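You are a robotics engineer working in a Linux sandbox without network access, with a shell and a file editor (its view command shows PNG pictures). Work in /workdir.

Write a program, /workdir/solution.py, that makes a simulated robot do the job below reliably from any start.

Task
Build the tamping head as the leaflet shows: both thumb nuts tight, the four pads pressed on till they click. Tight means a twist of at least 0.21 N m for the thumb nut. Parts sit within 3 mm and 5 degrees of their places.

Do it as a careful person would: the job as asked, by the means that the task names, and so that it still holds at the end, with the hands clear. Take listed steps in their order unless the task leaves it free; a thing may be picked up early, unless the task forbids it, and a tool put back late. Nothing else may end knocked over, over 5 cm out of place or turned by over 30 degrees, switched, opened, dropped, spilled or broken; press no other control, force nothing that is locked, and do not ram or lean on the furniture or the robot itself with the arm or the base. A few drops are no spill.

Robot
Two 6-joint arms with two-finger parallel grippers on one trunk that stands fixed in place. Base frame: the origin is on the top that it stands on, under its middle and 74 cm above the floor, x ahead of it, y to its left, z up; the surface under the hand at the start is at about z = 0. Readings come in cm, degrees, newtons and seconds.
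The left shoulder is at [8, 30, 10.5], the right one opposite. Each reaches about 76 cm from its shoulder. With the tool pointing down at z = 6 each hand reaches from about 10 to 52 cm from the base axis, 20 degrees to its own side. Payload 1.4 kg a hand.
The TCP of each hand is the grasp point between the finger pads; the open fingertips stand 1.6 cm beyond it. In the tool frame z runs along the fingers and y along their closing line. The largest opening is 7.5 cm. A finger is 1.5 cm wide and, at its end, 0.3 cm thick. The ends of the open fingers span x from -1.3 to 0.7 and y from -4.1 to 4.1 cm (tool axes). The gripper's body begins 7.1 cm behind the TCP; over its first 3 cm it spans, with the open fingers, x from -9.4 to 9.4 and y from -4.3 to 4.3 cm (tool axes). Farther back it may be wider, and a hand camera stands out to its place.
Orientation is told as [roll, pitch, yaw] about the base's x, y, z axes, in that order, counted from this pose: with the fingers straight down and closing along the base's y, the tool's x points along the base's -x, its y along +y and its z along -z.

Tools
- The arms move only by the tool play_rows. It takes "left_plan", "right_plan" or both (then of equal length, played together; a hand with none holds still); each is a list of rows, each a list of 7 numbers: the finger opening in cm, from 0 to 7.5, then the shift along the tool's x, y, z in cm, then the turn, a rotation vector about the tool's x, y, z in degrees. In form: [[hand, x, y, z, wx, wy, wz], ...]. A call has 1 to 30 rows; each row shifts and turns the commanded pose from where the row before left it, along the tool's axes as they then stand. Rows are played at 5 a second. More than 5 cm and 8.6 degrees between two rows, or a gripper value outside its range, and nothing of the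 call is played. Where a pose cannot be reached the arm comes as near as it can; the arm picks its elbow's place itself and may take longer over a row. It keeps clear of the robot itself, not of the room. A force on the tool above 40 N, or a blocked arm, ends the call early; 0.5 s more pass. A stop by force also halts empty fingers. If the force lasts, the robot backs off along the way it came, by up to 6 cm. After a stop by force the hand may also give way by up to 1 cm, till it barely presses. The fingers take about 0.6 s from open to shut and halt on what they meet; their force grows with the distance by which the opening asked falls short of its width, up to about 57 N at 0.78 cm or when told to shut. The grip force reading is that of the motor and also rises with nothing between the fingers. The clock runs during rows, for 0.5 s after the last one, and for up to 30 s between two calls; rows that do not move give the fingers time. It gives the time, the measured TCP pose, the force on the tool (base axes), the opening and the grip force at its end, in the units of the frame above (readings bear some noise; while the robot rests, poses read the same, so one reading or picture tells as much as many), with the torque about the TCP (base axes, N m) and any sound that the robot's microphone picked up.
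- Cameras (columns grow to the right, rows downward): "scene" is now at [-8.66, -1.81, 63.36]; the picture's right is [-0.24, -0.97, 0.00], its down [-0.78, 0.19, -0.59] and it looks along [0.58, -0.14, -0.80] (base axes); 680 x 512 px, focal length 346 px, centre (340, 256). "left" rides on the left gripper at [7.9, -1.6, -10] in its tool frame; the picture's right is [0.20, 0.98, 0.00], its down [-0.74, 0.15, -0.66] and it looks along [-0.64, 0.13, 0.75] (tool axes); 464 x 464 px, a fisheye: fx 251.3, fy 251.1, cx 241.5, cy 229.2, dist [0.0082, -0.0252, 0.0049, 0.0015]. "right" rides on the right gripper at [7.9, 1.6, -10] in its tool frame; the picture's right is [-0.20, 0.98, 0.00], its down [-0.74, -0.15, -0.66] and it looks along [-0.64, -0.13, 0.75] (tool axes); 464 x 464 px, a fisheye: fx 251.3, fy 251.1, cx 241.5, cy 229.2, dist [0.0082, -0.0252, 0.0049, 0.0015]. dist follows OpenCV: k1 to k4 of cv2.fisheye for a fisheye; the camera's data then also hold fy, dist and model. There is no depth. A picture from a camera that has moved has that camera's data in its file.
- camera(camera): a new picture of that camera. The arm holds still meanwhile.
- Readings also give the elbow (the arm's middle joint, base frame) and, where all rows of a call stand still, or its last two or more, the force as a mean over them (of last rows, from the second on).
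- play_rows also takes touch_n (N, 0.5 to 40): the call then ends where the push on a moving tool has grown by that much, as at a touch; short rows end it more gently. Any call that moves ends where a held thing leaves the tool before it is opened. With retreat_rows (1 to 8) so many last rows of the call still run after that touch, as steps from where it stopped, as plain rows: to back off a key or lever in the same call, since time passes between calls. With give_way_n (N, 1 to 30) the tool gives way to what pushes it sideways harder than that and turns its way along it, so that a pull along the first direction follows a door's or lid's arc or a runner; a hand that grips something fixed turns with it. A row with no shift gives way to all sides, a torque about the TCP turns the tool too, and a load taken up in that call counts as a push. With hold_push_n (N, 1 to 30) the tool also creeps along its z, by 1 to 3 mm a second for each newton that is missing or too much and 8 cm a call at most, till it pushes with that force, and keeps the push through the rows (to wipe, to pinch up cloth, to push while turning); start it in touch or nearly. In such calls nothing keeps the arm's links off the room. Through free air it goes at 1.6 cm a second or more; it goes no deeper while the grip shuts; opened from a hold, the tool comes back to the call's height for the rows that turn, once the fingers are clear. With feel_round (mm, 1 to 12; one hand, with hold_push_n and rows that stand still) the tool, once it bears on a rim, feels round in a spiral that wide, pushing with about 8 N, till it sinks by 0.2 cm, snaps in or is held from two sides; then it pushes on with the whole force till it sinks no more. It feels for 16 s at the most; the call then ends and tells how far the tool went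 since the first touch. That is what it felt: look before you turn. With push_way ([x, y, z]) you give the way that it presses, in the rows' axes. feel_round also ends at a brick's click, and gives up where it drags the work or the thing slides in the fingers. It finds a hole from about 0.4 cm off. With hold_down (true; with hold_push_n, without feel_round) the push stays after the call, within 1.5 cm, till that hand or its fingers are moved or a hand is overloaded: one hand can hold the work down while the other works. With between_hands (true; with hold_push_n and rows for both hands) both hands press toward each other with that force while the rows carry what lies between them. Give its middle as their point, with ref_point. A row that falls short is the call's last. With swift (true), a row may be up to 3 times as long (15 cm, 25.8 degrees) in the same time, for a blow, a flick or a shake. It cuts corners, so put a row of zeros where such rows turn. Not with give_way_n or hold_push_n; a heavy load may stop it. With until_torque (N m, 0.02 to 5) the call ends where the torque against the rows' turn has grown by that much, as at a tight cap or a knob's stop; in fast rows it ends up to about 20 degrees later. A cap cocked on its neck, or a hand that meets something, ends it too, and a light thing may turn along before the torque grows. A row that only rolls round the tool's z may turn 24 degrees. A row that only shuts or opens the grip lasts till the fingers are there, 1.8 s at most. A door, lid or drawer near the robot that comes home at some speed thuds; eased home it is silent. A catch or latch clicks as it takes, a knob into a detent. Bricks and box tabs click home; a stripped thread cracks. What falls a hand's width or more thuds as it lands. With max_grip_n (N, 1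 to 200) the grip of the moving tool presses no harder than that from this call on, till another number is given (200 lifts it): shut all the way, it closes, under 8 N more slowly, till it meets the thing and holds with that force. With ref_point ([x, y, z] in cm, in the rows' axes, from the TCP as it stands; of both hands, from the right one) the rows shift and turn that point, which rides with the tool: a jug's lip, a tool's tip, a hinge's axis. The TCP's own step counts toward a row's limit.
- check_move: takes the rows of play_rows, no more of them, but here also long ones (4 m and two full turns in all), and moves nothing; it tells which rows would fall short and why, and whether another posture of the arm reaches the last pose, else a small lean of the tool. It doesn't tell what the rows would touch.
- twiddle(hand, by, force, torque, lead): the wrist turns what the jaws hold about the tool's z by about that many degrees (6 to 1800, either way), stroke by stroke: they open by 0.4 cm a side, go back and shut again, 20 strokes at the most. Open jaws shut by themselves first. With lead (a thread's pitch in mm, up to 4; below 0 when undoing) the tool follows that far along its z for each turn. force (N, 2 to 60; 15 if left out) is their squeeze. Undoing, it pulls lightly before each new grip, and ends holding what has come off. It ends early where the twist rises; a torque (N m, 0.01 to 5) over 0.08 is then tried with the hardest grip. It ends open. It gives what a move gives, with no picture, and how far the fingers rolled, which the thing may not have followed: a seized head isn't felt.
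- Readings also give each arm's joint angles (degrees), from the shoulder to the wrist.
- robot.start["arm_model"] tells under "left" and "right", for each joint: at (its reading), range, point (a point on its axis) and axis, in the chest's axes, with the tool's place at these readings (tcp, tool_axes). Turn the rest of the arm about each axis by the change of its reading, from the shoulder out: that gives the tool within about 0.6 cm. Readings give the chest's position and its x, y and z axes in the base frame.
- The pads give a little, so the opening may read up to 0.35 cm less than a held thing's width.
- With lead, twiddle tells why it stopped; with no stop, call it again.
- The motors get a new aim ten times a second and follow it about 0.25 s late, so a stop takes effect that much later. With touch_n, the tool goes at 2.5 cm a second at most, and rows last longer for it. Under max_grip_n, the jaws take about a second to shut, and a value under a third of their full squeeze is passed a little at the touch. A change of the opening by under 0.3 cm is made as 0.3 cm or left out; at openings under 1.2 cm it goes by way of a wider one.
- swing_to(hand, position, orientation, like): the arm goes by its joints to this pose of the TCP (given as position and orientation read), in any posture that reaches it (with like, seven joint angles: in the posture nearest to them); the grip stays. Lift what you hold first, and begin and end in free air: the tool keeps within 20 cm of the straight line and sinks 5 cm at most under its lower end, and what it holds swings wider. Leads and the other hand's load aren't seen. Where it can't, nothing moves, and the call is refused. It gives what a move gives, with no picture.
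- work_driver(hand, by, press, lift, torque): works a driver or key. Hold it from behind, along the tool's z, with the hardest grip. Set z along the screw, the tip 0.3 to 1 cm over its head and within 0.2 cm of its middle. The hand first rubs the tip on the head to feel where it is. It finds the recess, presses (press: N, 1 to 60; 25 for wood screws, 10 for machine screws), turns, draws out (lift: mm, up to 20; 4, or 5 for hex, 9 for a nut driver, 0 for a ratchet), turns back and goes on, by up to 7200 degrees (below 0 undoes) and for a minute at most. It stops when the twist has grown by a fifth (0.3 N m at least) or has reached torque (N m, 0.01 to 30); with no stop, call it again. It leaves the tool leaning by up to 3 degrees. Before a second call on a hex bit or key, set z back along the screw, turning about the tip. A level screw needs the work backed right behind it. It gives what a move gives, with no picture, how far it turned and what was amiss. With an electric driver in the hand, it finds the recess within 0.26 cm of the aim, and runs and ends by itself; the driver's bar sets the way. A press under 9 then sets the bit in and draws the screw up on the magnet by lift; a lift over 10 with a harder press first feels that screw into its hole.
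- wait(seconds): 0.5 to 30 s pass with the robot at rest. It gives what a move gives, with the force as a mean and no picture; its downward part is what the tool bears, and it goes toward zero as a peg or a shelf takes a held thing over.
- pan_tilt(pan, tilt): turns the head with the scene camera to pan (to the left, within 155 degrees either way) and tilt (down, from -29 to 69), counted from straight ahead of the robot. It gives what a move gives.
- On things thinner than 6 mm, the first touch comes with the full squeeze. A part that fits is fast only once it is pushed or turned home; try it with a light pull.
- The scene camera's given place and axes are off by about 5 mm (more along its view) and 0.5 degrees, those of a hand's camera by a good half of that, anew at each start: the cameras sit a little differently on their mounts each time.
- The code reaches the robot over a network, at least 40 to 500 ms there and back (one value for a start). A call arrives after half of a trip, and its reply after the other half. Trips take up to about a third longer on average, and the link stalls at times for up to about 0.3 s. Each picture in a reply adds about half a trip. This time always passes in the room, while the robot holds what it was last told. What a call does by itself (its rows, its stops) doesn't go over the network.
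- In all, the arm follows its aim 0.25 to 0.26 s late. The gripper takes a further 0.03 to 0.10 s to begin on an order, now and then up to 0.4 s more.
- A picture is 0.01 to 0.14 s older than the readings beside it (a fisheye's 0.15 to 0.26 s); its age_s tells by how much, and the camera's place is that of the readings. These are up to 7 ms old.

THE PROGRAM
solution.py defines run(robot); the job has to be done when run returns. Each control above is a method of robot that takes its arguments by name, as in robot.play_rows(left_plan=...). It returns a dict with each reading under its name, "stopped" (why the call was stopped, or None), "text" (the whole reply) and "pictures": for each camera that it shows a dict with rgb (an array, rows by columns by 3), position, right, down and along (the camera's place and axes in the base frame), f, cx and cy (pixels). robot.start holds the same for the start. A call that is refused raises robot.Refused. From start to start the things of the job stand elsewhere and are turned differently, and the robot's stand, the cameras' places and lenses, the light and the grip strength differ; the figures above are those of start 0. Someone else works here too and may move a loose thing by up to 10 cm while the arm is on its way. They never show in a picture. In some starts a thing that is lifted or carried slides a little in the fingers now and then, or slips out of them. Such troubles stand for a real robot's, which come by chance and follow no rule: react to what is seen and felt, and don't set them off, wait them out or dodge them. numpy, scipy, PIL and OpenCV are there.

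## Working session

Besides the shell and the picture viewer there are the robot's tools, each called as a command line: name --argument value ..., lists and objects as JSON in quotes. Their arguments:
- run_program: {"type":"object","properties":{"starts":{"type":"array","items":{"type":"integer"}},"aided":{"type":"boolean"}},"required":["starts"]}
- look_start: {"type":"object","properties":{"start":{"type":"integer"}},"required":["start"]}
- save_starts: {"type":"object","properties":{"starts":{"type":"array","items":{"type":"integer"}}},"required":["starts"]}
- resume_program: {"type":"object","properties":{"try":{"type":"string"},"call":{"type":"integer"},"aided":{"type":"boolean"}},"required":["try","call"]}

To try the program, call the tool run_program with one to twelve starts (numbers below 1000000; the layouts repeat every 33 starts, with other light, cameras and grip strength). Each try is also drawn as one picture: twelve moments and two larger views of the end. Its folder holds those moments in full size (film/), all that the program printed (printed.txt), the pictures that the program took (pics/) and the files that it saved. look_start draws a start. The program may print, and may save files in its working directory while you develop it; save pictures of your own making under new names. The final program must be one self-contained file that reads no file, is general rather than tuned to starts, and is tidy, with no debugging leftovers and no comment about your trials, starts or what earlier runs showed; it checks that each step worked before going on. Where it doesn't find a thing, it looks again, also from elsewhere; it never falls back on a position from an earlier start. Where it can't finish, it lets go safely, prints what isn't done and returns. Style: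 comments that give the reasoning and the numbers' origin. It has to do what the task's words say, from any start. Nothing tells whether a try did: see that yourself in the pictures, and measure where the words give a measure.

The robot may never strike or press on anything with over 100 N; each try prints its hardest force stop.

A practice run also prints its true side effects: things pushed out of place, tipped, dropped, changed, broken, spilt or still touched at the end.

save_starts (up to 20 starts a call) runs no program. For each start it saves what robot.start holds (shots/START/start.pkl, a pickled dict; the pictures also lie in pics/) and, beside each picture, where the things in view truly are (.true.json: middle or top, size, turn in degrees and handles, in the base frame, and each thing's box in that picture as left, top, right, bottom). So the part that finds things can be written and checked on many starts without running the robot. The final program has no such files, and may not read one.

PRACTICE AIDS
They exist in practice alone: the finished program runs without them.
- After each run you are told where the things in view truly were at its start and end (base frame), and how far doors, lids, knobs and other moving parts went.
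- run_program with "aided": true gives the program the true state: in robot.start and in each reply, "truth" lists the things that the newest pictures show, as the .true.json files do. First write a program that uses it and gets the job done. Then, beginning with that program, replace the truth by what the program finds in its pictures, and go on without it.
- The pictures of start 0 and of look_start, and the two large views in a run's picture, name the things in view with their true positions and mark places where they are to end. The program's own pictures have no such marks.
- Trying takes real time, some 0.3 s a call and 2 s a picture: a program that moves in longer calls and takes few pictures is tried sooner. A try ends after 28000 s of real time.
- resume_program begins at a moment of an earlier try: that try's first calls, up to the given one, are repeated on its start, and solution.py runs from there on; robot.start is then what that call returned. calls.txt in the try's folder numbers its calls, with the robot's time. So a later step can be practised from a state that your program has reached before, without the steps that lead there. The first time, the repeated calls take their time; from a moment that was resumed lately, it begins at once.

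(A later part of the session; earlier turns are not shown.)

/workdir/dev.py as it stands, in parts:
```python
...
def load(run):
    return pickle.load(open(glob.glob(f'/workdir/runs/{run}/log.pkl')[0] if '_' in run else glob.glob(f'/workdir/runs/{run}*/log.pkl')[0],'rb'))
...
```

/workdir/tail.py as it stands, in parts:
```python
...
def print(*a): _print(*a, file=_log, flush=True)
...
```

```bash
cd /workdir && cat src/8b_handling.py
```

```text
# ---------------------------------------------------------------------------- handling a part

SOCKET = 1.0  # how deep a pad sits on its rod
# How high over its seat a part first meets what it goes onto.
ENTRY = {BARREL: SPIGOT_TOP - DECK, ROD: BARREL_TOP - SPIGOT_TOP, PLATE: ROD_TOP - BARREL_TOP,
         NUT: STUD_TOP - PLATE_TOP, PAD: SOCKET}
HOVER = 1.6  # cm over the entry at which a part arrives; a long move ends within 1 cm
LIFT = 3.5  # cm over a grasp at which the open fingertips are clear of the part
GRIP = 50  # N
SHOVE = 4.0  # cm; a thing that is not part of the job may end up to 5 cm out of its place
RELAY = 5.0  # the effort that setting a part down and taking it anew counts for
# The camera sees a seat best when the hand leans by 10 degrees.
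LEAN_COST = np.where((LEANS < -30) | (LEANS > 40), np.inf, ((LEANS - 10) / 20) ** 2)


def wide(kind):
    return min(kind.width + 2.6, WIDE_OPEN)


def narrow(kind):
    return kind.width + 1.5


def likeliest(misses):
    """Where to try next, given the offsets that did not go in. The pictures are good to some 0.15 cm,
    and the tightest fit, that of the plate, takes 0.13 cm."""
    steps = np.arange(-0.6, 0.61, 0.03)
    offsets = box(steps, steps, [0])
    chance = np.exp(-0.5 * (length(offsets) / 0.16) ** 2)
    for miss in misses:
        chance *= 1 - 0.9 * np.exp(-(length(offsets - miss) / 0.15) ** 4)
    return offsets[cv2.GaussianBlur(chance.reshape(len(steps), -1), (0, 0), 2.5).argmax()]


class Handling(Bench):
    """Takes parts, carries them and puts them down."""

    def __init__(self, robot):
        super().__init__(robot)
        self.setbacks = []  # arm, lean and place of each try that failed
        self.attempt = None  # the same for the try that is under way
        self.latitude = SHOVE  # how far the piston holder may still be moved

    # ---- choosing

    def wariness(self, arm, place):
        """By lean, what failed tries at a place add to the effort."""
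        return sum((1.0 + 4 * (np.arange(len(LEANS)) == lean) for who, lean, where in self.setbacks
                    if who is arm and length(where - place) < 2.5), np.zeros(len(LEANS)))

    def picking(self, arm, part):
        """By lean and yaw, the effort of taking a part off the mat or putting it there."""
        tools, solids = part.frame @ grips(part.kind, part.tilt), self.fixtures(arm, part)
        costs = grasping(arm, part, solids)
        will_do = costs < np.inf
        eyes = (tools[will_do] @ arm.mount)[:, :3, 3] + LIFT * Z
        costs[will_do] += 6 * hidden(solids, carry(part.frame, part.kind.grip * Z), eyes, 0.6)
        return costs + self.wariness(arm, part.place)[:, None]

    def placing(self, arm, kind, seat):
        """By lean, the effort of putting a part on a seat. It may lie a few degrees off in the hand."""
        frame = arm.manifold @ seat
        costs = effort(arm, frame @ grips(kind), ENTRY[kind] + HOVER, narrow(kind), self.fixtures(arm))
        return costs.min(1) + LEAN_COST + self.wariness(arm, frame[:3, 3])

    def spots(self, kind, count, tilt=0):
        """Free places for a part. What lies between the robot, the manifold and the parts is surely bench."""
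        arm = self.arms[0]
        corners = np.vstack([solid.corners for solid in ROBOT[-2:] + MAST[:1] + self.work_solids(arm)] + self.stood)
        bench = Solid(np.vstack([corners * (1, 1, 0) + z * Z for z in (-9, 9)]))
        places = box(range(8, 50, 2), range(-40, 41, 2), [0])
        yaws = np.arange(0, 360 if tilt else max(kind.symmetry, 1), 15)
        frames = kind.resting(tilt, yaws, places[:, None]).reshape(-1, 4, 4)
        balls = carry(frames, kind.balls[:, :3]), kind.balls[:, 3]
        gaps = clearance(balls, self.fixtures(arm) + [foot(arm)], -9)
        frames = frames[(gaps > min(3.5, 0.8 * gaps.max())) & (bench.distance(balls[0]).max(1) < 3)]
        return [Thing(kind, frame) for frame in np.random.default_rng(0).permutation(frames)[:count]]

    def cheapest(self, parts, targets):
        """The easiest move of one of the parts: its effort, the arm, the part, the lean and the target.
        Each target comes with an arm and that arm's efforts there, by lean."""
        picks = {arm: np.array([self.picking(arm, part).min(1) for part in parts]) for arm in self.ready_arms()}
        fallen, moves = np.array([part.tilt > 0 for part in parts]), [(np.inf,)]
        for arm, there, target in targets if parts else []:
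            costs = picks[arm] + there + 0.3 * (abs(arm.joints - STOWED)[1:].max() < 6)
            if not isinstance(target, Thing):
                costs[fallen] = np.inf  # only a part that has stood on the mat lies true enough in the hand for a seat
            part, lean = np.unravel_index(np.argmin(costs), costs.shape)
            moves.append((costs[part, lean], arm, parts[part], lean, target))
        return min(moves, key=lambda move: move[0])

    def relays(self, kind, tilt, targets):
        """Spots on the mat as targets; their efforts include that of going on from there to one of these."""
        relays = []
        for spot in self.spots(kind, 200 if tilt else 100, tilt):
            there = {arm: self.picking(arm, spot).min(1) for arm in self.ready_arms()}
            rest = min((there[arm] + costs).min() for arm, costs, _ in targets)
            relays += [(arm, costs + rest + RELAY, spot) for arm, costs in there.items()]
        return relays

    def onward(self, kind, seats):
        """The easiest move to a seat, or else to a spot on the mat from which the part can go on with the other
        arm or another lean. So close to the mat the hand can turn a part over by little more than a right
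        angle, so a fallen one may first have to be laid on its side, the way round that suits."""
        parts = self.parts(kind)
        targets = [(arm, self.placing(arm, kind, seat), seat) for arm in self.ready_arms() for seat in seats]
        move = self.cheapest(parts, targets)
        if move[0] <= RELAY + 1:
            return move
        relays = self.relays(kind, 0, targets)
        if relays and any(part.tilt for part in parts):
            relays += self.relays(kind, kind.tilts[1], relays)
        return self.cheapest(parts, targets + relays)

    def clearing(self, kind):
        """The easiest move that takes another part out of the way to one of this kind."""
        moves = [(np.inf,)]
        for arm, part in itertools.product(self.ready_arms(), self.parts(kind)):
            tools = (part.frame @ grips(kind, part.tilt)).reshape(-1, 4, 4)
            costs = grasping(arm, part, self.fixtures(arm, *self.loose))
            others = [thing for thing in self.loose if thing is not part]
            if others and costs.min() < np.inf == self.picking(arm, part).min():
                balls = arm.balls(arm.linkage.solve(tools[np.argmin(costs)]), narrow(kind))
                nearest = min(others, key=lambda thing: clearance(balls, thing.solids(), -9))
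                spots = [spot for spot in self.spots(nearest.kind, 60) if length(spot.place - part.place) > 22]
                moves.append(self.cheapest([nearest], [(mover, self.picking(mover, spot).min(1), spot)
                                                       for mover in self.ready_arms() for spot in spots]))
        return min(moves, key=lambda move: move[0])

    def shove(self, kind):
        """Slides the piston holder aside with the fingertips, if that clears the way to a part of this kind."""
        opening, pushes = 1.5, [(np.inf,)]
        leaning = pose(turns(Y, -LEANS) @ DOWN)[:, None] @ shift(*-PINCH)
        tips = (shift(0, -4.3, 1.1) @ spins(NUT) @ leaning).reshape(-1, 4, 4)  # beside the holder's middle
        holders = [thing for thing in self.furniture if thing.kind is HOLDER and self.latitude > 0.8]
        for holder, spin, arm, part in itertools.product(holders, spins(HOLDER), self.ready_arms(), self.parts(kind)):
            frame, solids = holder.frame @ spin, self.fixtures(arm, holder)
            moved = Thing(HOLDER, frame @ shift(y=self.latitude))
            if clearance((carry(moved.frame, HOLDER.balls[:, :3]), HOLDER.balls[:, 3]), solids, -9) > 0.5:
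                costs = (effort(arm, frame @ tips, LIFT, opening, solids + holder.solids(), False)
                         + effort(arm, moved.frame @ shift(y=1.2) @ tips, LIFT, opening, solids, False))
                then = grasping(arm, part, solids + moved.solids())
                pushes.append((costs.min() + then.min(), arm, holder, moved, frame @ tips[np.argmin(costs)]))
        cost, *push = min(pushes, key=lambda push: push[0])
        if cost == np.inf:
            return False
        arm, holder, moved, tool = push
        print('TEST shove %.1f' % cost, arm.side, holder.place, moved.place, to_step(tool), self.robot.n)  #DBG
        self.make_room(arm, arm.linkage.solve(tool))
        arm.opening = opening
        self.travel(arm, overlook(arm, tool, self.obstacles(arm)))
        was = holder.frame
        self.look_around(arm, holder.place)
        tool, moved.frame = (holder.frame @ inv(was) @ frame for frame in (tool, moved.frame))
        self.travel(arm, arm.linkage.above(tool, LIFT))
        arm.settle(tool, PINCH, 1.0, 0.2)
        arm.lower(PINCH, carry(tool, PINCH)[2])
        gap = clearance(arm.balls(arm.joints, opening), holder.solids(), -9)
        place, holder.frame, holder.doubt = holder.place, moved.frame, 1.0
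        distance, self.latitude = self.latitude, 0
        arm.glide(shift(*(distance + gap) * moved.frame[:3, 1]) @ arm.tool, 0.4, free=False)
        self.rise(arm, LIFT)
        self.visit(holder.place)
        self.latitude = distance - length((holder.place - place)[:2])
        print('TEST shoved', holder.place, gap, self.robot.n)  #DBG
        return True

    def plan(self, kind, seats):
        """The next move: an arm, a loose part, a lean, and a seat or a spot on the mat."""
        cost, *move = self.onward(kind, seats)
        if cost == np.inf:  # from the head, a far part may seem 2 cm off
            for part in self.parts(kind):
                self.visit(part.site)
            cost, *move = self.onward(kind, seats)
        if cost == np.inf:
            cost, *move = self.clearing(kind)
        if cost == np.inf and self.shove(kind):
            cost, *move = self.onward(kind, seats)
        if cost == np.inf:
            self.mislaid = True
            raise Trouble(f'no arm can get a {kind.name} to its place')
        print('plan', move[1].kind.name, '%.1f' % cost, move[0].side, move[1].site[:2], move[1].tilt, LEANS[move[2]], (move[3].site[:2], move[3].tilt) if isinstance(move[3], Thing) else move[3][0, 3])  #DBG
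        return move

    def easiest(self, arm, costs, tools):
        """Of tool poses with their efforts, the number of the best one that is not far to turn to."""
        if costs.min() == np.inf:
            raise Trouble(f'the {arm.side} hand cannot get there')
        return np.argmin(costs + np.nan_to_num(abs(arm.linkage.solve(tools)[:, 5] - arm.joints[5])) / 400)

    # ---- taking

    def track(self, arm, part, tool):
        """Looks at a part from above a tool pose, to see that it is still about there."""
        place, tilt = part.place, part.tilt
        self.travel(arm, overlook(arm, tool, self.obstacles(arm)))
        if part in self.look_around(arm, place):
            self.strike_off(part)
            raise Trouble(f'a {part.kind.name} is not where it was')
        if length(part.place - place) > 4 or part.tilt != tilt:
            raise Trouble(f'a {part.kind.name} rests otherwise than it seemed to')

    def opening_for(self, arm, kind, joints, *without):
        """The fingers open wide for a part, unless its neighbours are close."""
        gap = room(arm, joints, arm.balls(joints, wide(kind)), self.fixtures(arm, *without), -9, wide(kind))
        return wide(kind) if gap.min() > 0.7 else narrow(kind)

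    def pick(self, arm, part, lean):
        kind, tilt = part.kind, part.tilt
        self.attempt = arm, lean, part.place

        def best_grip():
            choice = grips(kind, tilt)[lean]
            return choice[self.easiest(arm, self.picking(arm, part)[lean], part.frame @ choice)]

        tool = part.frame @ best_grip()
        self.make_room(arm, arm.linkage.solve(tool))
        arm.opening = wide(kind)
        self.track(arm, part, tool)
        grip = best_grip()
        arm.anchor()
        postures = np.array([arm.linkage.solve(part.frame @ grip), arm.linkage.above(part.frame @ grip, LIFT)])
        arm.opening = self.opening_for(arm, kind, postures, part)
        self.travel(arm, postures[1])
        span = 10.0 if kind.symmetry else 5.0 if tilt % 180 else 0.0
        for doubt, within, leeway in (part.doubt, 0.3, 2.5), (0.15, 0.1, 1.0):
            place, view = part.place, arm.look()
            # From just over the mat, a part's edges may not show against what lies behind it.
            there = self.refine(arm, view, part, doubt) or (within < 0.3 and view.eye[2] < 4.5)
            if not there or part.tilt != tilt or length(part.place - place) > leeway:
                self.rise(arm, 2.5)
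                self.track(arm, part, tool)
                raise Trouble(f'a {kind.name} is not between the fingers')
            arm.settle(part.frame @ grip, PINCH, 1.0, within, span)
        height = carry(part.frame @ grip, PINCH)[2]
        for _ in range(3):
            arm.lower(PINCH, height)
            if abs(carry(arm.tool, PINCH)[2] - height) < 0.17:
                break
        arm.set_opening(0, max_grip_n=GRIP)
        if not kind.fills(arm.gap):
            raise Trouble(f'the fingers did not close on a {kind.name}')
        self.loose.remove(part)
        self.stood.append(part.place)
        # The fingers square the part up, save along their faces.
        step = to_step(inv(arm.tool) @ part.frame @ grip)
        arm.held = Thing(kind, to_pose(step * (1, 0, 1, 0, 1, 0)) @ inv(grip))
        print('  picked', step, arm.gap, self.robot.n)  #DBG
        self.sight_held(arm, arm.look())
        self.rise(arm, LIFT)
        self.check_hold(arm)

    def check_hold(self, arm):
        if not arm.held.kind.fills(arm.gap):
            raise Trouble(f'a {arm.held.kind.name} has slipped out of the hand')

    def sight_held(self, arm, view):
        """Finds how the part lies in the hand. It can only slide and turn along the fingers' faces."""
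        self.check_hold(arm)
        held, carried = arm.held, Thing(arm.held.kind, arm.tool @ arm.held.frame)
        view.blockers = arm.in_the_way() + self.work_solids(arm) + self.loose_solids()
        closing, falling = np.outer(*[held.frame[1, :3]] * 2), np.outer(*[carried.frame[2, :3]] * 2)
        lever = np.eye(6)
        lever[:3, 3:] = np.radians(np.cross(np.eye(3), carry(inv(held.frame), PINCH)))
        # The picture of a squat part hardly tells a tilt from a shift, and its weight can only draw it straight down.
        sway = 0.35 if held.kind in (NUT, PAD) else 1.0
        sliding = sway ** 2 * (np.eye(3) - closing) + (1 - sway ** 2) * falling
        for slide, turn in (0.2, 2.0), (0.6, 8.0):
            spread = np.zeros((6, 6))
            spread[:3, :3] = 0.04 ** 2 * closing + slide ** 2 * sliding
            spread[3:, 3:] = (sway * turn) ** 2 * closing + 0.4 ** 2 * (np.eye(3) - closing)
            fit = arm.sight(view, carried.frame, carried.outline, lever @ spread @ lever.T, in_hand=True)
            print('  held', to_step(inv(arm.tool @ held.frame) @ fit.frame), '%.2f %d' % (fit.share, fit.count))  #DBG
            if fit.good():
                held.frame = inv(arm.tool) @ fit.frame
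                return True
        return False

    def rise(self, arm, height):
        """Lifts the hand straight up, or by the shoulder where that is out of reach."""
        try:
            arm.glide(shift(z=height) @ arm.tool)
        except Trouble:
            arm.lower(PINCH, carry(arm.tool, PINCH)[2] + height)

    # ---- putting

    def aim(self, arm):
        """Looks at the part in the hand and at the manifold. Returns the manifold's pose."""
        view, held = arm.look(), arm.held
        before = carry(held.frame, held.kind.balls[:, :3])
        shown = self.sight_held(arm, view) or held.kind is not PLATE
        # Once an end of it hangs as low as the seat's rim, a move to the side would knock that over.
        if not shown or length(carry(held.frame, held.kind.balls[:, :3]) - before).max() > HOVER - 0.2:
            raise Trouble(f'a {held.kind.name} has slid in the fingers')
        old = arm.manifold  #DBG
        seen = self.sight_work(arm, view)
        print('  work', None if seen is None else to_step(inv(old) @ seen), '%.2f %d' % (view.rec['fits'][-1]['share'], view.rec['fits'][-1]['count']))  #DBG
        return seen

    def aside(self, arm, tool):
        """The plate hides what is under it. A posture beside a tool pose that shows enough of it."""
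        across = carry(arm.manifold, Y) - arm.manifold[:3, 3]
        outline, choices = joint_outline(self.work()), []
        for distance in 5, -5, 7, -7, 2.5, -2.5, 0:
            moved = shift(*distance * across) @ tool
            joints, camera = arm.linkage.solve(moved), moved @ arm.mount
            if distance and not (arm.linkage.leeway(joints - arm.errors[:6]) > 1.5 and room(
                    arm, joints, arm.balls(joints, arm.gap, arm.held), self.fixtures(arm), 0, arm.gap) > 0.5):
                continue
            points = carry(arm.manifold, outline(carry(inv(arm.manifold), camera[:3, 3]))[:, :3])
            blockers = [solid.at(moved) for solid in finger_solids(arm.gap) + [PALM]] + arm.held.solids(moved)
            shown = ~hidden(blockers, camera[:3, 3], points) & (off_axis(camera, points[:, None]) < 50)
            choices.append((min(shown.sum(), 85), joints))
        print('  aside', [c[0] for c in choices])  #DBG
        return max(choices, key=lambda choice: choice[0])[1]

    def bring(self, arm, seat):
        """Carries the held part over a seat. Returns the seat, turned as suits the arm."""
        kind, lift = arm.held.kind, ENTRY[arm.held.kind] + HOVER
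        seats = seat @ spins(kind)
        tools = arm.manifold @ seats @ inv(arm.held.frame)
        best = self.easiest(arm, effort(arm, tools, lift, narrow(kind), self.fixtures(arm), lenient=True), tools)
        tool = shift(z=lift) @ tools[best]
        joints = self.aside(arm, tool) if kind is PLATE else arm.linkage.solve(tool)
        self.make_room(arm, joints)
        self.travel(arm, joints)
        return seats[best]

    def height(self, arm, goal):
        return (arm.tool @ arm.held.frame)[2, 3] - goal[2, 3]

    def enter(self, arm, seat, misses):
        """Tries to get the held part started on its seat. Returns its goal as found, or None. Barrels and rods
        stand loose and tip at a push from the side, so it only dips straight down, and lifts to try again."""
        held, entry = arm.held, ENTRY[arm.held.kind]
        span = 7.0 if held.kind.symmetry else 0.0
        seen = self.aim(arm)
        if seen is None:
            self.find_manifold()
            raise Trouble('the manifold is not where it was')
        arm.settle(shift(z=entry) @ seen @ seat @ inv(held.frame), held.place, 0.8, 0.3, span)
        again = None if held.kind is PLATE else self.aim(arm)  # the plate now hides the manifold
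        goal = (seen if again is None else again) @ seat
        for _ in range(6):
            offset = likeliest(misses)
            arm.settle(shift(*offset + entry * Z) @ goal @ inv(held.frame), held.place, 0.8, 0.07, span)
            for depth in 0.9, 1.3, 1.8:  # on, if it was friction that stopped the shoulder, or a chamfer
                arm.lower(held.place, goal[2, 3] + entry - depth, free=False)
                sunk = entry - self.height(arm, goal)
                if sunk > 0.5 or (sunk < 0.22 and arm.pressing() > 0.5):
                    break
            self.check_hold(arm)
            landed = (carry(arm.tool, held.place) - goal[:3, 3]) * (1, 1, 0)
            print('  dip', offset[:2], landed[:2], 'z %.2f press %.2f' % (self.height(arm, goal) - entry, arm.pressing()), to_step(inv(goal) @ arm.tool @ held.frame)[3:], self.robot.n)  #DBG
            if length(landed - offset) > 0.7:
                raise Trouble(f'something is in the way of a {held.kind.name}')
            misses.append(offset)
            if sunk > 0.45:
                # The plate may have dragged the rods aside, or they may have led it.
                return shift(*((landed + offset) / 2 if held.kind is PLATE else landed)) @ goal
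            arm.lower(held.place, goal[2, 3] + entry + 0.9)
        return None

    def sink(self, arm, goal):
        """Lowers the held part onto its goal in short steps, so that a jam meets little force.
        Tells whether it got there."""
        stalls = 0
        while (before := self.height(arm, goal)) > 0.15 and stalls < 2:
            arm.glide(shift(z=max(before - 1.2, -0.35)) @ goal @ inv(arm.held.frame), 0.4, free=False)
            stalls = stalls + 1 if self.height(arm, goal) > before - 0.2 else 0
            print('  sink', to_step(inv(goal) @ arm.tool @ arm.held.frame))  #DBG
        return self.height(arm, goal) < 0.45

    def let_go(self, arm):
        kind = arm.held.kind
        arm.relax()
        arm.set_opening(self.opening_for(arm, kind, arm.joints[None]))
        arm.held = None
        self.rise(arm, LIFT)

    def set_down(self, arm, spot):
        """Puts the held part down on a free spot of the mat."""
        kind = spot.kind
        frames = spot.frame @ spins(kind)
        tools = frames @ inv(arm.held.frame)
        best = self.easiest(arm, effort(arm, tools, LIFT, narrow(kind), self.fixtures(arm), False, True), tools)
        self.make_room(arm, arm.linkage.solve(tools[best]))
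        self.travel(arm, overlook(arm, tools[best], self.obstacles(arm)))
        self.look_around(arm, spot.place)
        if clearance((carry(spot.frame, kind.balls[:, :3]), kind.balls[:, 3]), self.loose_solids(), -9) < 1.5:
            raise Trouble('a spot on the mat is no longer free')
        self.travel(arm, arm.linkage.above(tools[best], LIFT))
        self.sight_held(arm, arm.look())
        arm.glide(shift(z=1.3) @ frames[best] @ inv(arm.held.frame), 0.5)
        while (before := self.height(arm, frames[best])) > -1.2:  # down till the mat bears it
            arm.glide(shift(z=before - 0.8) @ frames[best] @ inv(arm.held.frame), 0.4, free=False)
            print('  down', to_step(inv(frames[best]) @ arm.tool @ arm.held.frame), arm.pressing())  #DBG
            if self.height(arm, frames[best]) > before - 0.25:
                break
        frame = arm.tool @ arm.held.frame @ inv(spins(kind)[best])
        part = Thing(kind, levelled(frame, spot.tilt, spot.place[2]), 0.5)
        self.let_go(arm)
        self.loose.append(part)
```

```bash
cd /workdir && cat src/8_bench.py src/6_belief.py
```

```text
# ---------------------------------------------------------------------------- the bench

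PARTS = {BARREL: 4, ROD: 4, PLATE: 1, NUT: 2, PAD: 4}
FURNITURE = {LEAFLET: 1, CARTON: 3, HOLDER: 1}
# How far the arms are swung outward (at first they are only drawn up), and the head's pans and tilts.
SURVEY = [(None, [(0, 50), (-45, 60), (45, 60)]), (-20, [(-80, 60), (80, 60)]), (40, [(-30, 45), (30, 45)])]
NOOKS = [(42, 45, 0), (15, 48, 0), (-2, 12, 0), (50, 14, 0), (24, 14, 0)]  # where a hand looks, on its own side
SURE = 0.8  # a thing in plain sight scores about 1, and look-alikes stay under this


def standing(thing, doubt):
    """The covariance, in its own frame, of a thing that rests on the mat."""
    yaw = doubt * (2.5 if thing.kind.symmetry else 12 if thing.tilt % 180 else 0.01)
    turn = np.kron(np.eye(2), thing.frame[:3, :3])
    return turn.T @ deviations(doubt, doubt, 0.06, 0.1, 0.1, yaw) @ turn


def levelled(frame, tilt=0, z=None):
    """The frame with its y axis level and its z axis at just this tilt."""
    turn = turns(Z, heading(frame[:3, 1]) - 90) @ turns(Y, tilt)
    return pose(turn, (*frame[:2, 3], frame[2, 3] if z is None else z))


def attitudes(part):
    """The part as it might rest at its site."""
    return [Thing(part.kind, part.kind.resting(tilt, yaw, part.site)) for tilt in part.kind.tilts
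            for yaw in (range(0, 360, 30) if tilt % 180 else [0])]


def stock(sightings, wanted, least, known):
    """The likeliest things among sightings from several views, each at the mean of its places."""
    things = []
    for score, thing in sorted(sightings, key=lambda sighting: -sighting[0]):
        if score < least or sum(other.kind is thing.kind for other in things) >= wanted.get(thing.kind, 0):
            continue
        twins = [other.place for other_score, other in sightings
                 if (other.kind, other.tilt) == (thing.kind, thing.tilt) and other_score > 0.9 * score
                 and length(other.place - thing.place) < 3]
        thing = Thing(thing.kind, pose(thing.frame[:3, :3], np.mean(twins, 0)))
        if not any(clash(thing, other) for other in things + known):
            things.append(thing)
    return things


class Bench:
    """What stands where, and how the arms get about between it."""

    def __init__(self, robot):
        self.robot = robot
        self.arms = [SeeingArm(robot, side) for side in ('left', 'right')]
        self.furniture = []
        self.loose = []  # parts on the mat
        self.fitted = []  # parts on the manifold, in its frame
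        self.stood = []  # places where parts have been taken from the mat
        self.slipped = []  # places over which parts have left a hand, not yet looked at
        self.ghosts = []  # parts that were not where they were thought to be
        self.mislaid = False  # whether a part has gone from where it was known to be

    def other(self, arm):
        return self.arms[arm is self.arms[0]]

    def ready_arms(self):
        return [arm for arm in self.arms if arm.calibrated]

    def parts(self, kind):
        return [thing for thing in self.loose if thing.kind is kind]

    def work(self):
        return [Thing(MANIFOLD, np.eye(4))] + self.fitted

    def work_solids(self, arm, *without):
        work = [] if arm.manifold is None else self.work()
        return [solid for thing in work if thing not in without for solid in thing.solids(arm.manifold)]

    def loose_solids(self, *without):
        return [solid for thing in self.loose if thing not in without for solid in thing.solids()]

    def fixtures(self, arm, *without):
        """All that is in an arm's way, but for the moving links of the other one."""
        return (self.loose_solids(*without) + self.work_solids(arm, *without) + ROBOT + [foot(self.other(arm))]
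                + [solid for thing in self.furniture if thing not in without for solid in thing.solids()])

    def obstacles(self, arm):
        other = self.other(arm)
        return self.fixtures(arm) + arm_solids(other, other.joints)

    # ---- getting about

    def travel(self, arm, goal):
        if not arm.follow(route(arm, goal, self.obstacles(arm))):
            raise Trouble(f'the {arm.side} arm was stopped on its way')

    def park(self, arm, outward=15, solids=()):
        """Stows an arm, swung about so far outward as the room allows."""
        shoulder = arm.linkage.points[0]
        postures = np.tile(STOWED, (25, 1))
        postures[:, 0] = arm.joints[0]
        if outward is not None:
            postures[:, 0] = arm.linkage.swivel_to(shoulder + turns(Z, np.sign(shoulder[1]) * outward) @ X)
        aside = np.arange(-12, 13) * 7.5
        postures[:, 0] += aside
        gaps = clearance(arm.balls(postures, WIDE_OPEN, arm.held), self.obstacles(arm) + list(solids))
        goal = postures[np.argmax(gaps - abs(aside) / 100)]
        if abs(goal - arm.joints).max() > 6:
            self.travel(arm, goal)

    def make_room(self, arm, joints):
        """Parks the other arm where it leaves room for a posture of this one."""
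        self.park(self.other(arm), solids=arm_solids(arm, joints))

    # ---- looking from the head

    def lacking(self):
        """How many parts of each kind are neither fitted nor in a hand."""
        placed = self.fitted + [arm.held for arm in self.arms if arm.held]
        return {kind: count - sum(thing.kind is kind for thing in placed) for kind, count in PARTS.items()}

    def unfound(self):
        return [kind for kind, count in self.lacking().items() if count > len(self.parts(kind))]

    def strike_off(self, part):
        self.loose.remove(part)
        self.ghosts.append(part)
        self.mislaid = True

    def head_view(self, pan, tilt):
        self.robot.pan_tilt(pan=pan, tilt=tilt)
        view = View(self.robot.camera(camera='scene')['pictures']['scene'])
        view.blockers = MAST
        return view

    def survey(self):
        """Finds the loose parts, and the first time all else. Where one is missed, the arms may have hidden it."""
        first, sightings, self.mislaid = self.arms[0].manifold is None, [], False
        kinds = [kind for kind, count in self.lacking().items() if count] + ([MANIFOLD, *FURNITURE] if first else [])
        for outward, looks in SURVEY:
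            for arm in self.arms:
                self.park(arm, outward)
            for pan, tilt in looks:
                view = self.head_view(pan, tilt)
                view.blockers = MAST + ([] if first else self.work_solids(self.arms[0]))
                sightings += [(score - 0.1 * sum(clash(thing, ghost) for ghost in self.ghosts), thing)
                              for score, thing in spot(view, kinds, (35, 0), 65)]
            if first:  # the leaflet faces the robot from beyond the parts
                sightings = [(score, thing) for score, thing in sightings
                             if thing.kind is not LEAFLET or inv(thing.frame)[1, 3] < -25]
                self.furniture = stock(sightings, FURNITURE, 0.6, [])
                for manifold in stock(sightings, {MANIFOLD: 1}, SURE, []):
                    for arm in self.arms:
                        arm.manifold = manifold.frame
            if self.arms[0].manifold is not None:
                known = self.furniture + [Thing(MANIFOLD, self.arms[0].manifold)]
                self.loose = stock(sightings, self.lacking(), SURE if looks is not SURVEY[-1][1] else 0.4, known)
                print('survey', outward, [k.name for k in self.unfound()], [(t.kind.name, *t.place[:2].round().tolist()) for t in self.furniture])  #DBG
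                if not self.unfound() and any(thing.kind is LEAFLET for thing in self.furniture):
                    return
        if self.arms[0].manifold is None:
            raise Trouble('the manifold is nowhere to be seen')

    def find_manifold(self):
        """Someone may have moved it by up to 10 cm. Both arms then have to look at it anew."""
        for arm in self.arms:
            self.park(arm)
        was = self.arms[0].manifold
        view = self.head_view(float(heading(was[:3, 3] + 15 * X)), 52)
        fits = [view.find(was, joint_outline(self.work()), deviations(distance, distance, 0.4, 0.5, 0.5, 2 * distance))
                for distance in (1.5, 4.5)]
        best = max(fits, key=lambda fit: fit.share)
        print('find manifold', to_step(inv(was) @ best.frame), best.share)  #DBG
        for arm in self.arms:
            arm.calibrated = False
            if best.good(0.4):
                arm.manifold = levelled(best.frame, z=0)

    # ---- looking from a hand

    def calibrate(self, arm):
        """Shows the manifold to the hand's camera from unlike postures, to learn the arm's errors."""
        arm.loosen(1.0, 1.8)
        arm.opening = WIDE_OPEN
        ends = carry(arm.manifold, box((-15.5, 15.5), [0], [DECK]))
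        self.park(self.other(arm))
        fingers, seen = False, 0
        for joints in lookouts(arm, ends, self.obstacles(arm), 7, (15, 28)):
            self.travel(arm, joints)
            view = arm.look()
            fingers = fingers or arm.sight_fingers(view)
            seen += self.sight_work(arm, view) is not None
        arm.calibrated = fingers and seen >= 4
        print('calibrated', arm.side, fingers, seen, arm.errors[:6], to_step(arm.manifold))  #DBG

    def sight_work(self, arm, view):
        view.blockers = arm.in_the_way() + self.loose_solids() + (arm.held.solids(arm.tool) if arm.held else [])
        return arm.sight_manifold(view, joint_outline(self.work()))

    def refine(self, arm, view, thing, doubt):
        """Finds just where and how a thing rests on the mat. Tells whether it is there, or None if out of sight."""
        view.blockers = (arm.in_the_way() + self.loose_solids(thing) + self.work_solids(arm) + MAST
                         + (arm.held.solids(arm.tool) if arm.held else []))
        if len(view.visible(thing.frame, thing.outline)) < 22:
            return None
        fit, tilt = arm.sight(view, thing.frame, thing.outline, standing(thing, doubt)), thing.tilt
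        if thing.kind is PLATE:  # its bushes repeat, so the outline may have caught on the wrong ones
            trials = [arm.sight(view, fit.frame @ shift(x), thing.outline, standing(thing, 0.3)) for x in (-6, 6)]
            fit = max([fit] + [trial for trial in trials if trial.good(0.45)], key=lambda trial: trial.surplus)
        # It may rest in another way. A fallen part has to fit far better, as one that stands can look much like it.
        least = max(fit.share + (0.05 if tilt else 0.15), 0.72 if fit.good(0.45) else 0.62)
        for other in attitudes(thing) if thing.kind.fallen and least < 1 else []:
            trial = arm.sight(view, other.frame, other.outline, standing(other, 1.0))
            if trial.good(least, 30):
                fit, tilt, least = trial, other.tilt, trial.share + (0 if other.tilt else 0.15)
                print('  rests', thing.kind.name, thing.tilt, '->', tilt, '%.2f' % trial.share, self.robot.n)  #DBG
        if fit.good(0.45):
            thing.frame, thing.doubt = levelled(fit.frame, tilt), 0.4
        return fit.good(0.45)

    def look_around(self, arm, place):
        """Brings the parts around a place up to date, as someone may have moved one. Returns those
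        that should be in sight and are not."""
        view = arm.look()
        for thing in self.furniture:
            if thing.kind.outline and thing.solids()[0].distance(place) < 10:
                self.refine(arm, view, thing, thing.doubt)
        around = sorted((thing for thing in self.loose if length((thing.place - place)[:2]) < 15),
                        key=lambda thing: length(thing.place - place))
        gone = [thing for thing in around if self.refine(arm, view, thing, thing.doubt) is False]
        kinds = {thing.kind for thing in gone} | set(self.unfound())
        view.blockers = arm.in_the_way() + self.work_solids(arm) + MAST
        for score, seen in spot(view, kinds, place, 32) if kinds else []:
            known = [thing for thing in self.loose + self.furniture if thing not in gone]
            known.append(Thing(MANIFOLD, arm.manifold))
            if score < 0.4 or any(clash(seen, thing) for thing in known) or not self.refine(arm, view, seen, 0.5):
                continue
            was = [thing for thing in gone if thing.kind is seen.kind]
            if was:
                thing = min(was, key=lambda thing: length(thing.place - seen.place))
                print('moved', thing.kind.name, thing.place, seen.place)  #DBG
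                thing.frame = seen.frame
                gone.remove(thing)
            elif seen.kind in self.unfound():
                self.loose.append(seen)
        return gone

    def visit(self, place):
        """Looks around a place from on high. Parts that are missed there are struck off."""
        arm = min(self.arms, key=lambda arm: length(arm.stated.points[0] - place) + 20 * (not arm.calibrated))
        self.park(self.other(arm))
        for joints in lookouts(arm, place + 9 * circle(4), self.obstacles(arm), 1, (20, 30)):
            self.travel(arm, joints)
            for thing in self.look_around(arm, place):
                self.strike_off(thing)
        self.park(arm)

    def search(self, kind):
        """Looks for the parts of a kind where one has slipped, then from the head, and then from the hands."""
        while self.slipped:
            self.visit(self.slipped.pop())
            self.mislaid = bool(self.unfound())
        if self.mislaid or not self.parts(kind):
            self.survey()
        nooks = [np.array(nook) * (1, side, 1) for nook in NOOKS for side in (1, -1)]
        for place in [ghost.site for ghost in self.ghosts[-1:]] + nooks:
            if kind in self.unfound():
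                self.visit(place)
        if not self.parts(kind):
            raise Trouble(f'no {kind.name} is to be seen')


# ---------------------------------------------------------------------------- calibration

def finger_outline(side, opening):
    """The fingers' edges as the hand's camera sees them against the mat, on the tool's plane x = 0.4."""
    near = [(3.17, -2.91), (3.48, 0.16), (3.71, 1.35), (3.95, 1.7), (4.08, 1.52), (4.45, -0.56), (4.55, -1.07),
            (5.32, -2.92)]
    far = [(-5.37, -2.71), (-4.66, -1.0), (-4.16, 1.77), (-3.87, 1.57), (-3.69, 1.27), (-3.18, 0.17), (-2.63, -1.91),
           (-2.42, -2.81)]
    edges = []
    for corners in near, far:
        points = np.c_[np.full(8, 0.4), corners]
        points[:, 1] -= np.sign(points[:, 1]) * (WIDE_OPEN - opening) / 2
        edges += [straight(a, b, np.cross(X, unit(b - a)), DARK, 0.2) for a, b in zip(points, points[1:])]
    mirror = (1, 1, 1) if side == 'right' else (1, -1, 1)
    return np.vstack(edges) * np.r_[mirror * 3, 1, 1, 1]


# What the arm's model leaves unexplained from one posture to the next, as a step of the camera.
UNEXPLAINED = deviations(0.05, 0.05, 0.05, 0.12, 0.12, 0.12)


class SeeingArm(Arm):
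    """An arm that learns its errors, and where the manifold stands for it, with a Kalman filter."""

    def __init__(self, robot, side):
        self.state = np.zeros(6 + len(ARM_SPREAD))  # a step of the manifold, then the arm's errors
        self.spread = deviations(*[1e-3] * 6, *ARM_SPREAD)
        self.manifold = None
        self.calibrated = False
        super().__init__(robot, side, self.state[6:])

    def look(self):
        view = View(self.robot.camera(camera=self.side)['pictures'][self.side])
        view.frame = self.tool @ self.mount
        view.blockers = self.in_the_way()
        return view

    def in_the_way(self):
        return [solid.at(self.tool) for solid in finger_solids(self.gap) + [PALM]]

    def loosen(self, distance, angle):
        """The manifold may have slid on the mat by about so much."""
        self.spread[:6, :6] += deviations(distance, distance, 0, 0, 0, angle)

    def rates(self, frame, in_hand=False):
        """How a thing seems to step, in its own frame, with each unknown of the arm."""
        errors = np.eye(len(ARM_SPREAD)) * 1e-3
        joints = self.joints + self.error(self.reading, errors) * (not in_hand)
        footings = np.array([self.footing(self.errors + error * (not in_hand)) for error in errors])
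        mounts = self.mount @ np.array([to_pose(error[12:18]) for error in errors])
        cameras = footings @ self.stated.place(joints) @ mounts
        return np.c_[np.zeros((6, 6)), to_step(inv(frame) @ self.tool @ self.mount @ inv(cameras) @ frame).T / 1e-3]

    def doubt(self, frame, rates, in_hand=False):
        """The covariance of where a thing seems to be."""
        camera = inv(frame) @ self.tool @ self.mount
        lever = to_step(camera @ np.array([to_pose(step) for step in np.eye(6) * 1e-3]) @ inv(camera)).T / 1e-3
        return rates @ self.spread @ rates.T + lever @ UNEXPLAINED @ lever.T * (0.1 if in_hand else 1)

    def learn(self, expected, fit, rates, doubt):
        gain = self.spread @ rates.T @ np.linalg.inv(doubt)
        self.state += gain @ to_step(inv(expected) @ fit.frame)
        self.spread -= gain @ (doubt - fit.covariance) @ gain.T
        self.spread = (self.spread + self.spread.T) / 2
        self.manifold = self.manifold @ to_pose(self.state[:6])
        self.state[:6] = 0
        self.linkage = self.stated.moved(self.footing(self.errors))

    def sight_fingers(self, view):
        """The open fingers in the picture tell how the camera sits on the hand."""
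        tool, blockers, view.blockers = self.tool, view.blockers, []
        rates = self.rates(tool, True)
        doubt = self.doubt(tool, rates, True) + deviations(0.04, 0.03, 0.04, 0.3, 0.3, 0.3)
        fit = view.find(tool, lambda eye: finger_outline(self.side, self.gap), doubt)
        view.blockers = blockers
        if fit.good(0.6):
            self.learn(tool, fit, rates, doubt)
            view.frame = self.tool @ self.mount
        return fit.good(0.6)

    def sight_manifold(self, view, outline):
        """Learns from the manifold in the picture. Returns its pose as seen from this posture, or None."""
        rates = self.rates(self.manifold)
        rates[:, :6] = np.eye(6)
        spread = self.spread.copy()
        for distance, angle, share in (0.02, 0.04, 0.5), (0.7, 2, 0.55):  # it may have been nudged
            self.loosen(distance, angle)
            doubt = self.doubt(self.manifold, rates)
            fit = view.find(self.manifold, outline, doubt)
            if fit.good(share, 35):
                break
        else:
            self.spread = spread
            return None
        seen = inv(view.frame) @ fit.frame
        self.learn(self.manifold, fit, rates, doubt)
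        view.frame = self.tool @ self.mount
        return view.frame @ seen

    def sight(self, view, frame, outline, spread, in_hand=False):
        """Fits a thing that lies within spread of frame."""
        return view.find(frame, outline, spread + self.doubt(frame, self.rates(frame, in_hand), in_hand))
```

```bash
cd /workdir && cat > t.py <<'E'
from dev import *
L=load('043_start114')
for n in sorted(L['truth']):
    t=L['truth'][n];t=t if isinstance(t,list) else t['things']
    for x in t:
        if x['name']=='guide plate' and x['centre'][2]>5: print(n,{k:v for k,v in x.items() if k not in('name','box')}); 
E
python t.py | awk 'NR%4==1' | cut -c1-200 | head -30; python - <<'E'
import pickle
L=pickle.load(open('/workdir/runs/043_start114/log.pkl','rb'))
print({k:v['n'] for k,v in L['marks'].items()})
E
```

```text
531 {'centre': [35.3, 0.4, 12.4], 'size': [31.0, 4.4, 1.2], 'yaw': -124.0, 'tilt': 1, 'foot_top_z': [11.6, 13.1]}
550 {'centre': [31.3, 3.2, 8.4], 'size': [31.0, 4.4, 1.2], 'yaw': -125.0, 'tilt': 2, 'foot_top_z': [7.2, 9.5]}
563 {'centre': [31.3, 3.1, 8.4], 'size': [31.0, 4.4, 1.2], 'yaw': -125.0, 'tilt': 2, 'foot_top_z': [7.2, 9.5]}
579 {'centre': [31.3, 3.1, 8.4], 'size': [31.0, 4.4, 1.2], 'yaw': -125.0, 'tilt': 2, 'foot_top_z': [7.2, 9.5]}
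591 {'centre': [31.3, 3.1, 8.4], 'size': [31.0, 4.4, 1.2], 'yaw': -125.0, 'tilt': 2, 'foot_top_z': [7.2, 9.5]}
607 {'centre': [31.3, 3.1, 8.4], 'size': [31.0, 4.4, 1.2], 'yaw': -125.0, 'tilt': 2, 'foot_top_z': [7.2, 9.5]}
618 {'centre': [31.3, 3.1, 8.4], 'size': [31.0, 4.4, 1.2], 'yaw': -125.0, 'tilt': 2, 'foot_top_z': [7.2, 9.5]}
629 {'centre': [31.3, 3.1, 8.4], 'size': [31.0, 4.4, 1.2], 'yaw': -125.0, 'tilt': 2, 'foot_top_z': [7.2, 9.5]}
640 {'centre': [31.3, 3.1, 8.4], 'size': [31.0, 4.4, 1.2], 'yaw': -125.0, 'tilt': 2, 'foot_top_z': [7.2, 9.5]}
652 {'centre': [31.3, 3.1, 8.4], 'size': [31.0, 4.4, 1.2], 'yaw': -125.0, 'tilt': 2, 'foot_top_z': [7.2, 9.5]}
668 {'centre': [31.3, 3.1, 8.4], 'size': [31.0, 4.4, 1.2], 'yaw': -125.0, 'tilt': 2, 'foot_top_z': [7.2, 9.5]}
676 {'centre': [31.3, 3.1, 8.4], 'size': [31.0, 4.4, 1.2], 'yaw': -125.0, 'tilt': 2, 'foot_top_z': [7.2, 9.5]}
688 {'centre': [31.3, 3.1, 8.4], 'size': [31.0, 4.4, 1.2], 'yaw': -125.0, 'tilt': 2, 'foot_top_z': [7.2, 9.5]}
697 {'centre': [31.3, 3.1, 8.4], 'size': [31.0, 4.4, 1.2], 'yaw': -125.0, 'tilt': 2, 'foot_top_z': [7.2, 9.5]}
712 {'centre': [31.3, 3.1, 8.4], 'size': [31.0, 4.4, 1.2], 'yaw': -125.0, 'tilt': 2, 'foot_top_z': [7.2, 9.5]}
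722 {'centre': [31.3, 3.1, 8.4], 'size': [31.0, 4.4, 1.2], 'yaw': -125.0, 'tilt': 2, 'foot_top_z': [7.2, 9.5]}
739 {'centre': [31.3, 3.1, 8.4], 'size': [31.0, 4.4, 1.2], 'yaw': -125.0, 'tilt': 2, 'foot_top_z': [7.2, 9.5]}
750 {'centre': [31.3, 3.1, 8.4], 'size': [31.0, 4.4, 1.2], 'yaw': -125.0, 'tilt': 2, 'foot_top_z': [7.2, 9.5]}
761 {'centre': [31.3, 3.1, 8.4], 'size': [31.0, 4.4, 1.2], 'yaw': -125.0, 'tilt': 2, 'foot_top_z': [7.2, 9.5]}
772 {'centre': [31.3, 3.1, 8.4], 'size': [31.0, 4.4, 1.2], 'yaw': -125.0, 'tilt': 2, 'foot_top_z': [7.2, 9.5]}
784 {'centre': [31.3, 3.1, 8.4], 'size': [31.0, 4.4, 1.2], 'yaw': -125.0, 'tilt': 2, 'foot_top_z': [7.2, 9.5]}
801 {'centre': [31.3, 3.1, 8.4], 'size': [31.0, 4.4, 1.2], 'yaw': -125.0, 'tilt': 2, 'foot_top_z': [7.2, 9.5]}
809 {'centre': [31.3, 3.1, 8.4], 'size': [31.0, 4.4, 1.2], 'yaw': -125.0, 'tilt': 2, 'foot_top_z': [7.2, 9.5]}
822 {'centre': [31.3, 3.1, 8.4], 'size': [31.0, 4.4, 1.2], 'yaw': -125.0, 'tilt': 2, 'foot_top_z': [7.2, 9.5]}
831 {'centre': [31.3, 3.1, 8.4], 'size': [31.0, 4.4, 1.2], 'yaw': -125.0, 'tilt': 2, 'foot_top_z': [7.2, 9.5]}
844 {'centre': [31.3, 3.1, 8.4], 'size': [31.0, 4.4, 1.2], 'yaw': -125.0, 'tilt': 2, 'foot_top_z': [7.2, 9.5]}
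867 {'centre': [31.4, 3.1, 8.0], 'size': [31.0, 4.4, 1.2], 'yaw': -125.0, 'tilt': 0, 'foot_top_z': [7.4, 8.6]}
1024 {'centre': [31.4, 3.1, 8.0], 'size': [31.0, 4.4, 1.2], 'yaw': -125.0, 'tilt': 0, 'foot_top_z': [7.4, 8.7]}
1050 {'centre': [31.3, 3.1, 8.0], 'size': [31.0, 4.4, 1.2], 'yaw': -125.0, 'tilt': 0, 'foot_top_z': [7.4, 8.6]}
1077 {'centre': [31.3, 3.1, 8.0], 'size': [31.0, 4.4, 1.2], 'yaw': -125.0, 'tilt': 0, 'foot_top_z': [7.4, 8.6]}
{'ready': 46, 'rel3': 70, 'rel2': 117, 'trouble140': 140, 'rel1': 198, 'trouble238': 238, 'trouble254': 254, 'trouble269': 269, 'trouble319': 319, 'rel0': 359, 'rod3': 384, 'trouble399': 399, 'rod2': 452, 'rod1': 480, 'rod0': 511, 'ate0': 543, 'nut1': 563, 'trouble586': 586, 'trouble652': 652, 'trouble718': 718, 'trouble784': 784, 'nut0': 862, 'tight': 1074, 'pad3': 1107, 'pad2': 1139, 'pad1': 1169, 'pad0': 1197, 'end': 1199}
```

```bash
cd /workdir && grep -n "plan guide" runs/043_start114/log.txt; awk '/plan guide/{f=1} f{print; n++} n>60{exit}' runs/043_start114/log.txt | cut -c1-150; cat > t.py <<'E'
from dev import *
L=load('043_start114')
for n in sorted(L['truth']):
    if not 528<n<566 and not 840<n<872: continue
    t=L['truth'][n];t=t if isinstance(t,list) else t['things']
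    print(n,[(x['name'][-5:],x['centre'],x.get('tilt'),x.get('foot_top_z')) for x in t if x['name'] in('guide plate',) or (x['name']=='thumb nut' and x['centre'][2]>5)])
E
python t.py | uniq -f1 | cut -c1-200
```

```text
168:plan guide plate 1.5 right [32.66 21.42] 0 30 0.0
plan guide plate 1.5 right [32.66 21.42] 0 30 0.0
  picked [ 0.09  0.03  0.1  -0.2  -0.11  0.11] 4.34 526
  held [ 0.07  0.02  0.02  0.01 -0.14 -0.15] 0.93 269
  aside [np.int64(63), 85, np.int64(74), 85, np.int64(0), np.int64(75), np.int64(0)]
  held [-0.   -0.   -0.    0.03 -0.02 -0.  ] 0.91 261
  work [-0.06  0.03  0.03 -0.02 -0.04 -0.14] 0.74 79
  dip [0. 0.] [0.   0.06] z -0.54 press 0.27 [ 0.17  1.06 -0.13] 534
  sink [-0.03  0.01  1.58  0.06 -0.03  0.03]
  sink [-0.   -0.    0.75  0.03  0.09  0.03]
  sink [-0.06  0.02  0.42  0.03 -0.01  0.03]
  sink [-0.06  0.02  0.41  0.03 -0.01  0.03]
  sink [-0.06  0.02  0.42 -0.05 -0.02  0.08]
  inspect True [ 0.16 -0.01  0.33 -0.12 -2.1  -0.07] 1.00 170
MARK ate0 call 543
plan thumb nut 4.1 right [37.17 -8.83] 0 10 -13.8
  picked [-0.02  0.01  0.06 -0.07  0.29 -0.16] 2.81 552
  held [-0.02 -0.01 -0.04  0.05 -0.09 -0.  ] 1.00 37
  held [-0.06 -0.04 -0.45 -0.07  0.11 -0.01] 1.00 38
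  work [-0.05 -0.01 -0.08  0.09  0.15 -0.36] 0.82 197
  held [-0.01 -0.    0.01 -0.04  0.07 -0.01] 0.97 37
  work [-0.04 -0.04 -0.02  0.05  0.06 -0.3 ] 0.82 199
  dip [0. 0.] [0.07 0.09] z -0.56 press 0.48 [-0.67  0.96  0.06] 559
  inspect True [0.05 0.01 0.06 0.06 0.17 0.  ] 1.00 56
MARK nut1 call 563
plan thumb nut 4.7 left [12.67  8.83] 0 10 13.8
  picked [ 0.06 -0.    0.01 -0.28 -0.02  0.55] 2.81 578
  held [ 0.03  0.05 -0.02 -0.   -0.02 -0.07] 1.00 38
  held [-0.03  0.04 -0.42  0.16  0.13 -0.  ] 1.00 38
  work None 0.48 115
find manifold [ 0.35 -0.13 -0.06  0.59  0.4  -0.56] 0.8377862595419847
TROUBLE the manifold is not where it was 586 nter(arm, self.bring(arm, seat), misses)
MARK trouble586 call 586
A step has failed, as the manifold is not where it was.
  held [ 0.02 -0.02 -0.03  0.17  0.13 -0.01] 1.00 38
  down [-0.05  0.23  0.48  0.34  0.1  -0.14] 0.04132088570744008
  down [-0.04  0.19  0.12  0.32  0.08 -0.14] 0.28849161871734985
  down [-0.04  0.18  0.11  0.08 -0.1  -0.24] 0.7956938591653016
calibrated left True 7 [-0.05  0.68  0.21 -0.93 -1.12  1.73] [31.25  3.35 -0.    0.    0.   55.25]
calibrated right True 7 [ 0.12  0.03  0.92 -0.43 -1.9   3.51] [31.13  2.97  0.   -0.    0.   55.81]
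plan thumb nut 7.4 left [45.82 38.05] 0 20 13.8
  picked [ 0.04 -0.05 -0.04  0.74  0.14 -0.31] 2.81 645
  held [-0.02  0.03 -0.03 -0.03 -0.02 -0.03] 1.00 38
  held [ 0.01  0.01 -0.01 -0.01  0.08 -0.01] 0.89 34
  work None 0.46 134
find manifold [ 0.32 -0.16  0.05  0.61  0.21 -0.47] 0.8377862595419847
TROUBLE the manifold is not where it was 652 nter(arm, self.bring(arm, seat), misses)
MARK trouble652 call 652
A step has failed, as the manifold is not where it was.
  held [ 0.01  0.   -0.01 -0.03  0.04 -0.  ] 0.89 34
  down [ 0.03 -0.    0.51  0.17  0.08 -0.12] -0.09996917089483826
  down [-0.02  0.04  0.14  0.14  0.18 -0.07] 0.2528989570040022
  down [-0.    0.01  0.13  0.19  0.09 -0.12] 0.6156958056642735
calibrated left True 7 [ 0.01  0.75  0.24 -0.96 -1.11  1.78] [31.23  3.38 -0.    0.    0.   55.18]
calibrated right True 7 [ 0.12 -0.09  0.96 -0.35 -1.9   3.48] [31.15  2.92  0.   -0.   -0.   55.84]
plan thumb nut 7.8 left [44.   30.01] 0 -10 13.8
  picked [-0.05 -0.05 -0.05 -0.04 -0.02 -0.08] 2.83 711
  held [-0.04  0.02  0.06  0.03 -0.06 -0.03] 0.98 40
  held [-0.01  0.02 -0.07 -0.04 -0.01 -0.01] 0.87 33
  work None 0.48 123
find manifold [ 0.31 -0.2   0.05  0.61  0.22 -0.41] 0.8380952380952381
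TROUBLE the manifold is not where it was 718 nter(arm, self.bring(arm, seat), misses)
531 [('plate', [35.3, 0.4, 12.4], 1, [11.6, 13.1])]
543 [('plate', [31.3, 3.2, 8.4], 2, [7.2, 9.5])]
556 [('plate', [31.3, 3.2, 8.4], 2, [7.2, 9.5]), ('b nut', [23.5, -8.4, 11.9], 1, [11.0, 12.8])]
558 [('plate', [31.3, 3.2, 8.4], 2, [7.2, 9.5]), ('b nut', [23.4, -8.3, 11.5], 1, [10.7, 12.4])]
563 [('plate', [31.3, 3.1, 8.4], 2, [7.2, 9.5]), ('b nut', [23.5, -8.2, 10.2], 0, [9.4, 11.1])]
848 [('plate', [31.3, 3.1, 8.4], 2, [7.2, 9.5]), ('b nut', [39.1, 14.4, 12.1], 1, [11.2, 13.0]), ('b nut', [23.5, -8.2, 10.2], 0, [9.4, 11.1])]
850 [('plate', [31.3, 3.1, 8.4], 2, [7.2, 9.5]), ('b nut', [39.0, 14.3, 11.6], 2, [10.7, 12.5]), ('b nut', [23.5, -8.2, 10.2], 0, [9.4, 11.1])]
862 [('plate', [31.4, 3.1, 8.0], 0, [7.4, 8.6]), ('b nut', [39.1, 14.4, 10.2], 0, [9.4, 11.1]), ('b nut', [23.5, -8.1, 10.2], 0, [9.4, 11.1])]
```

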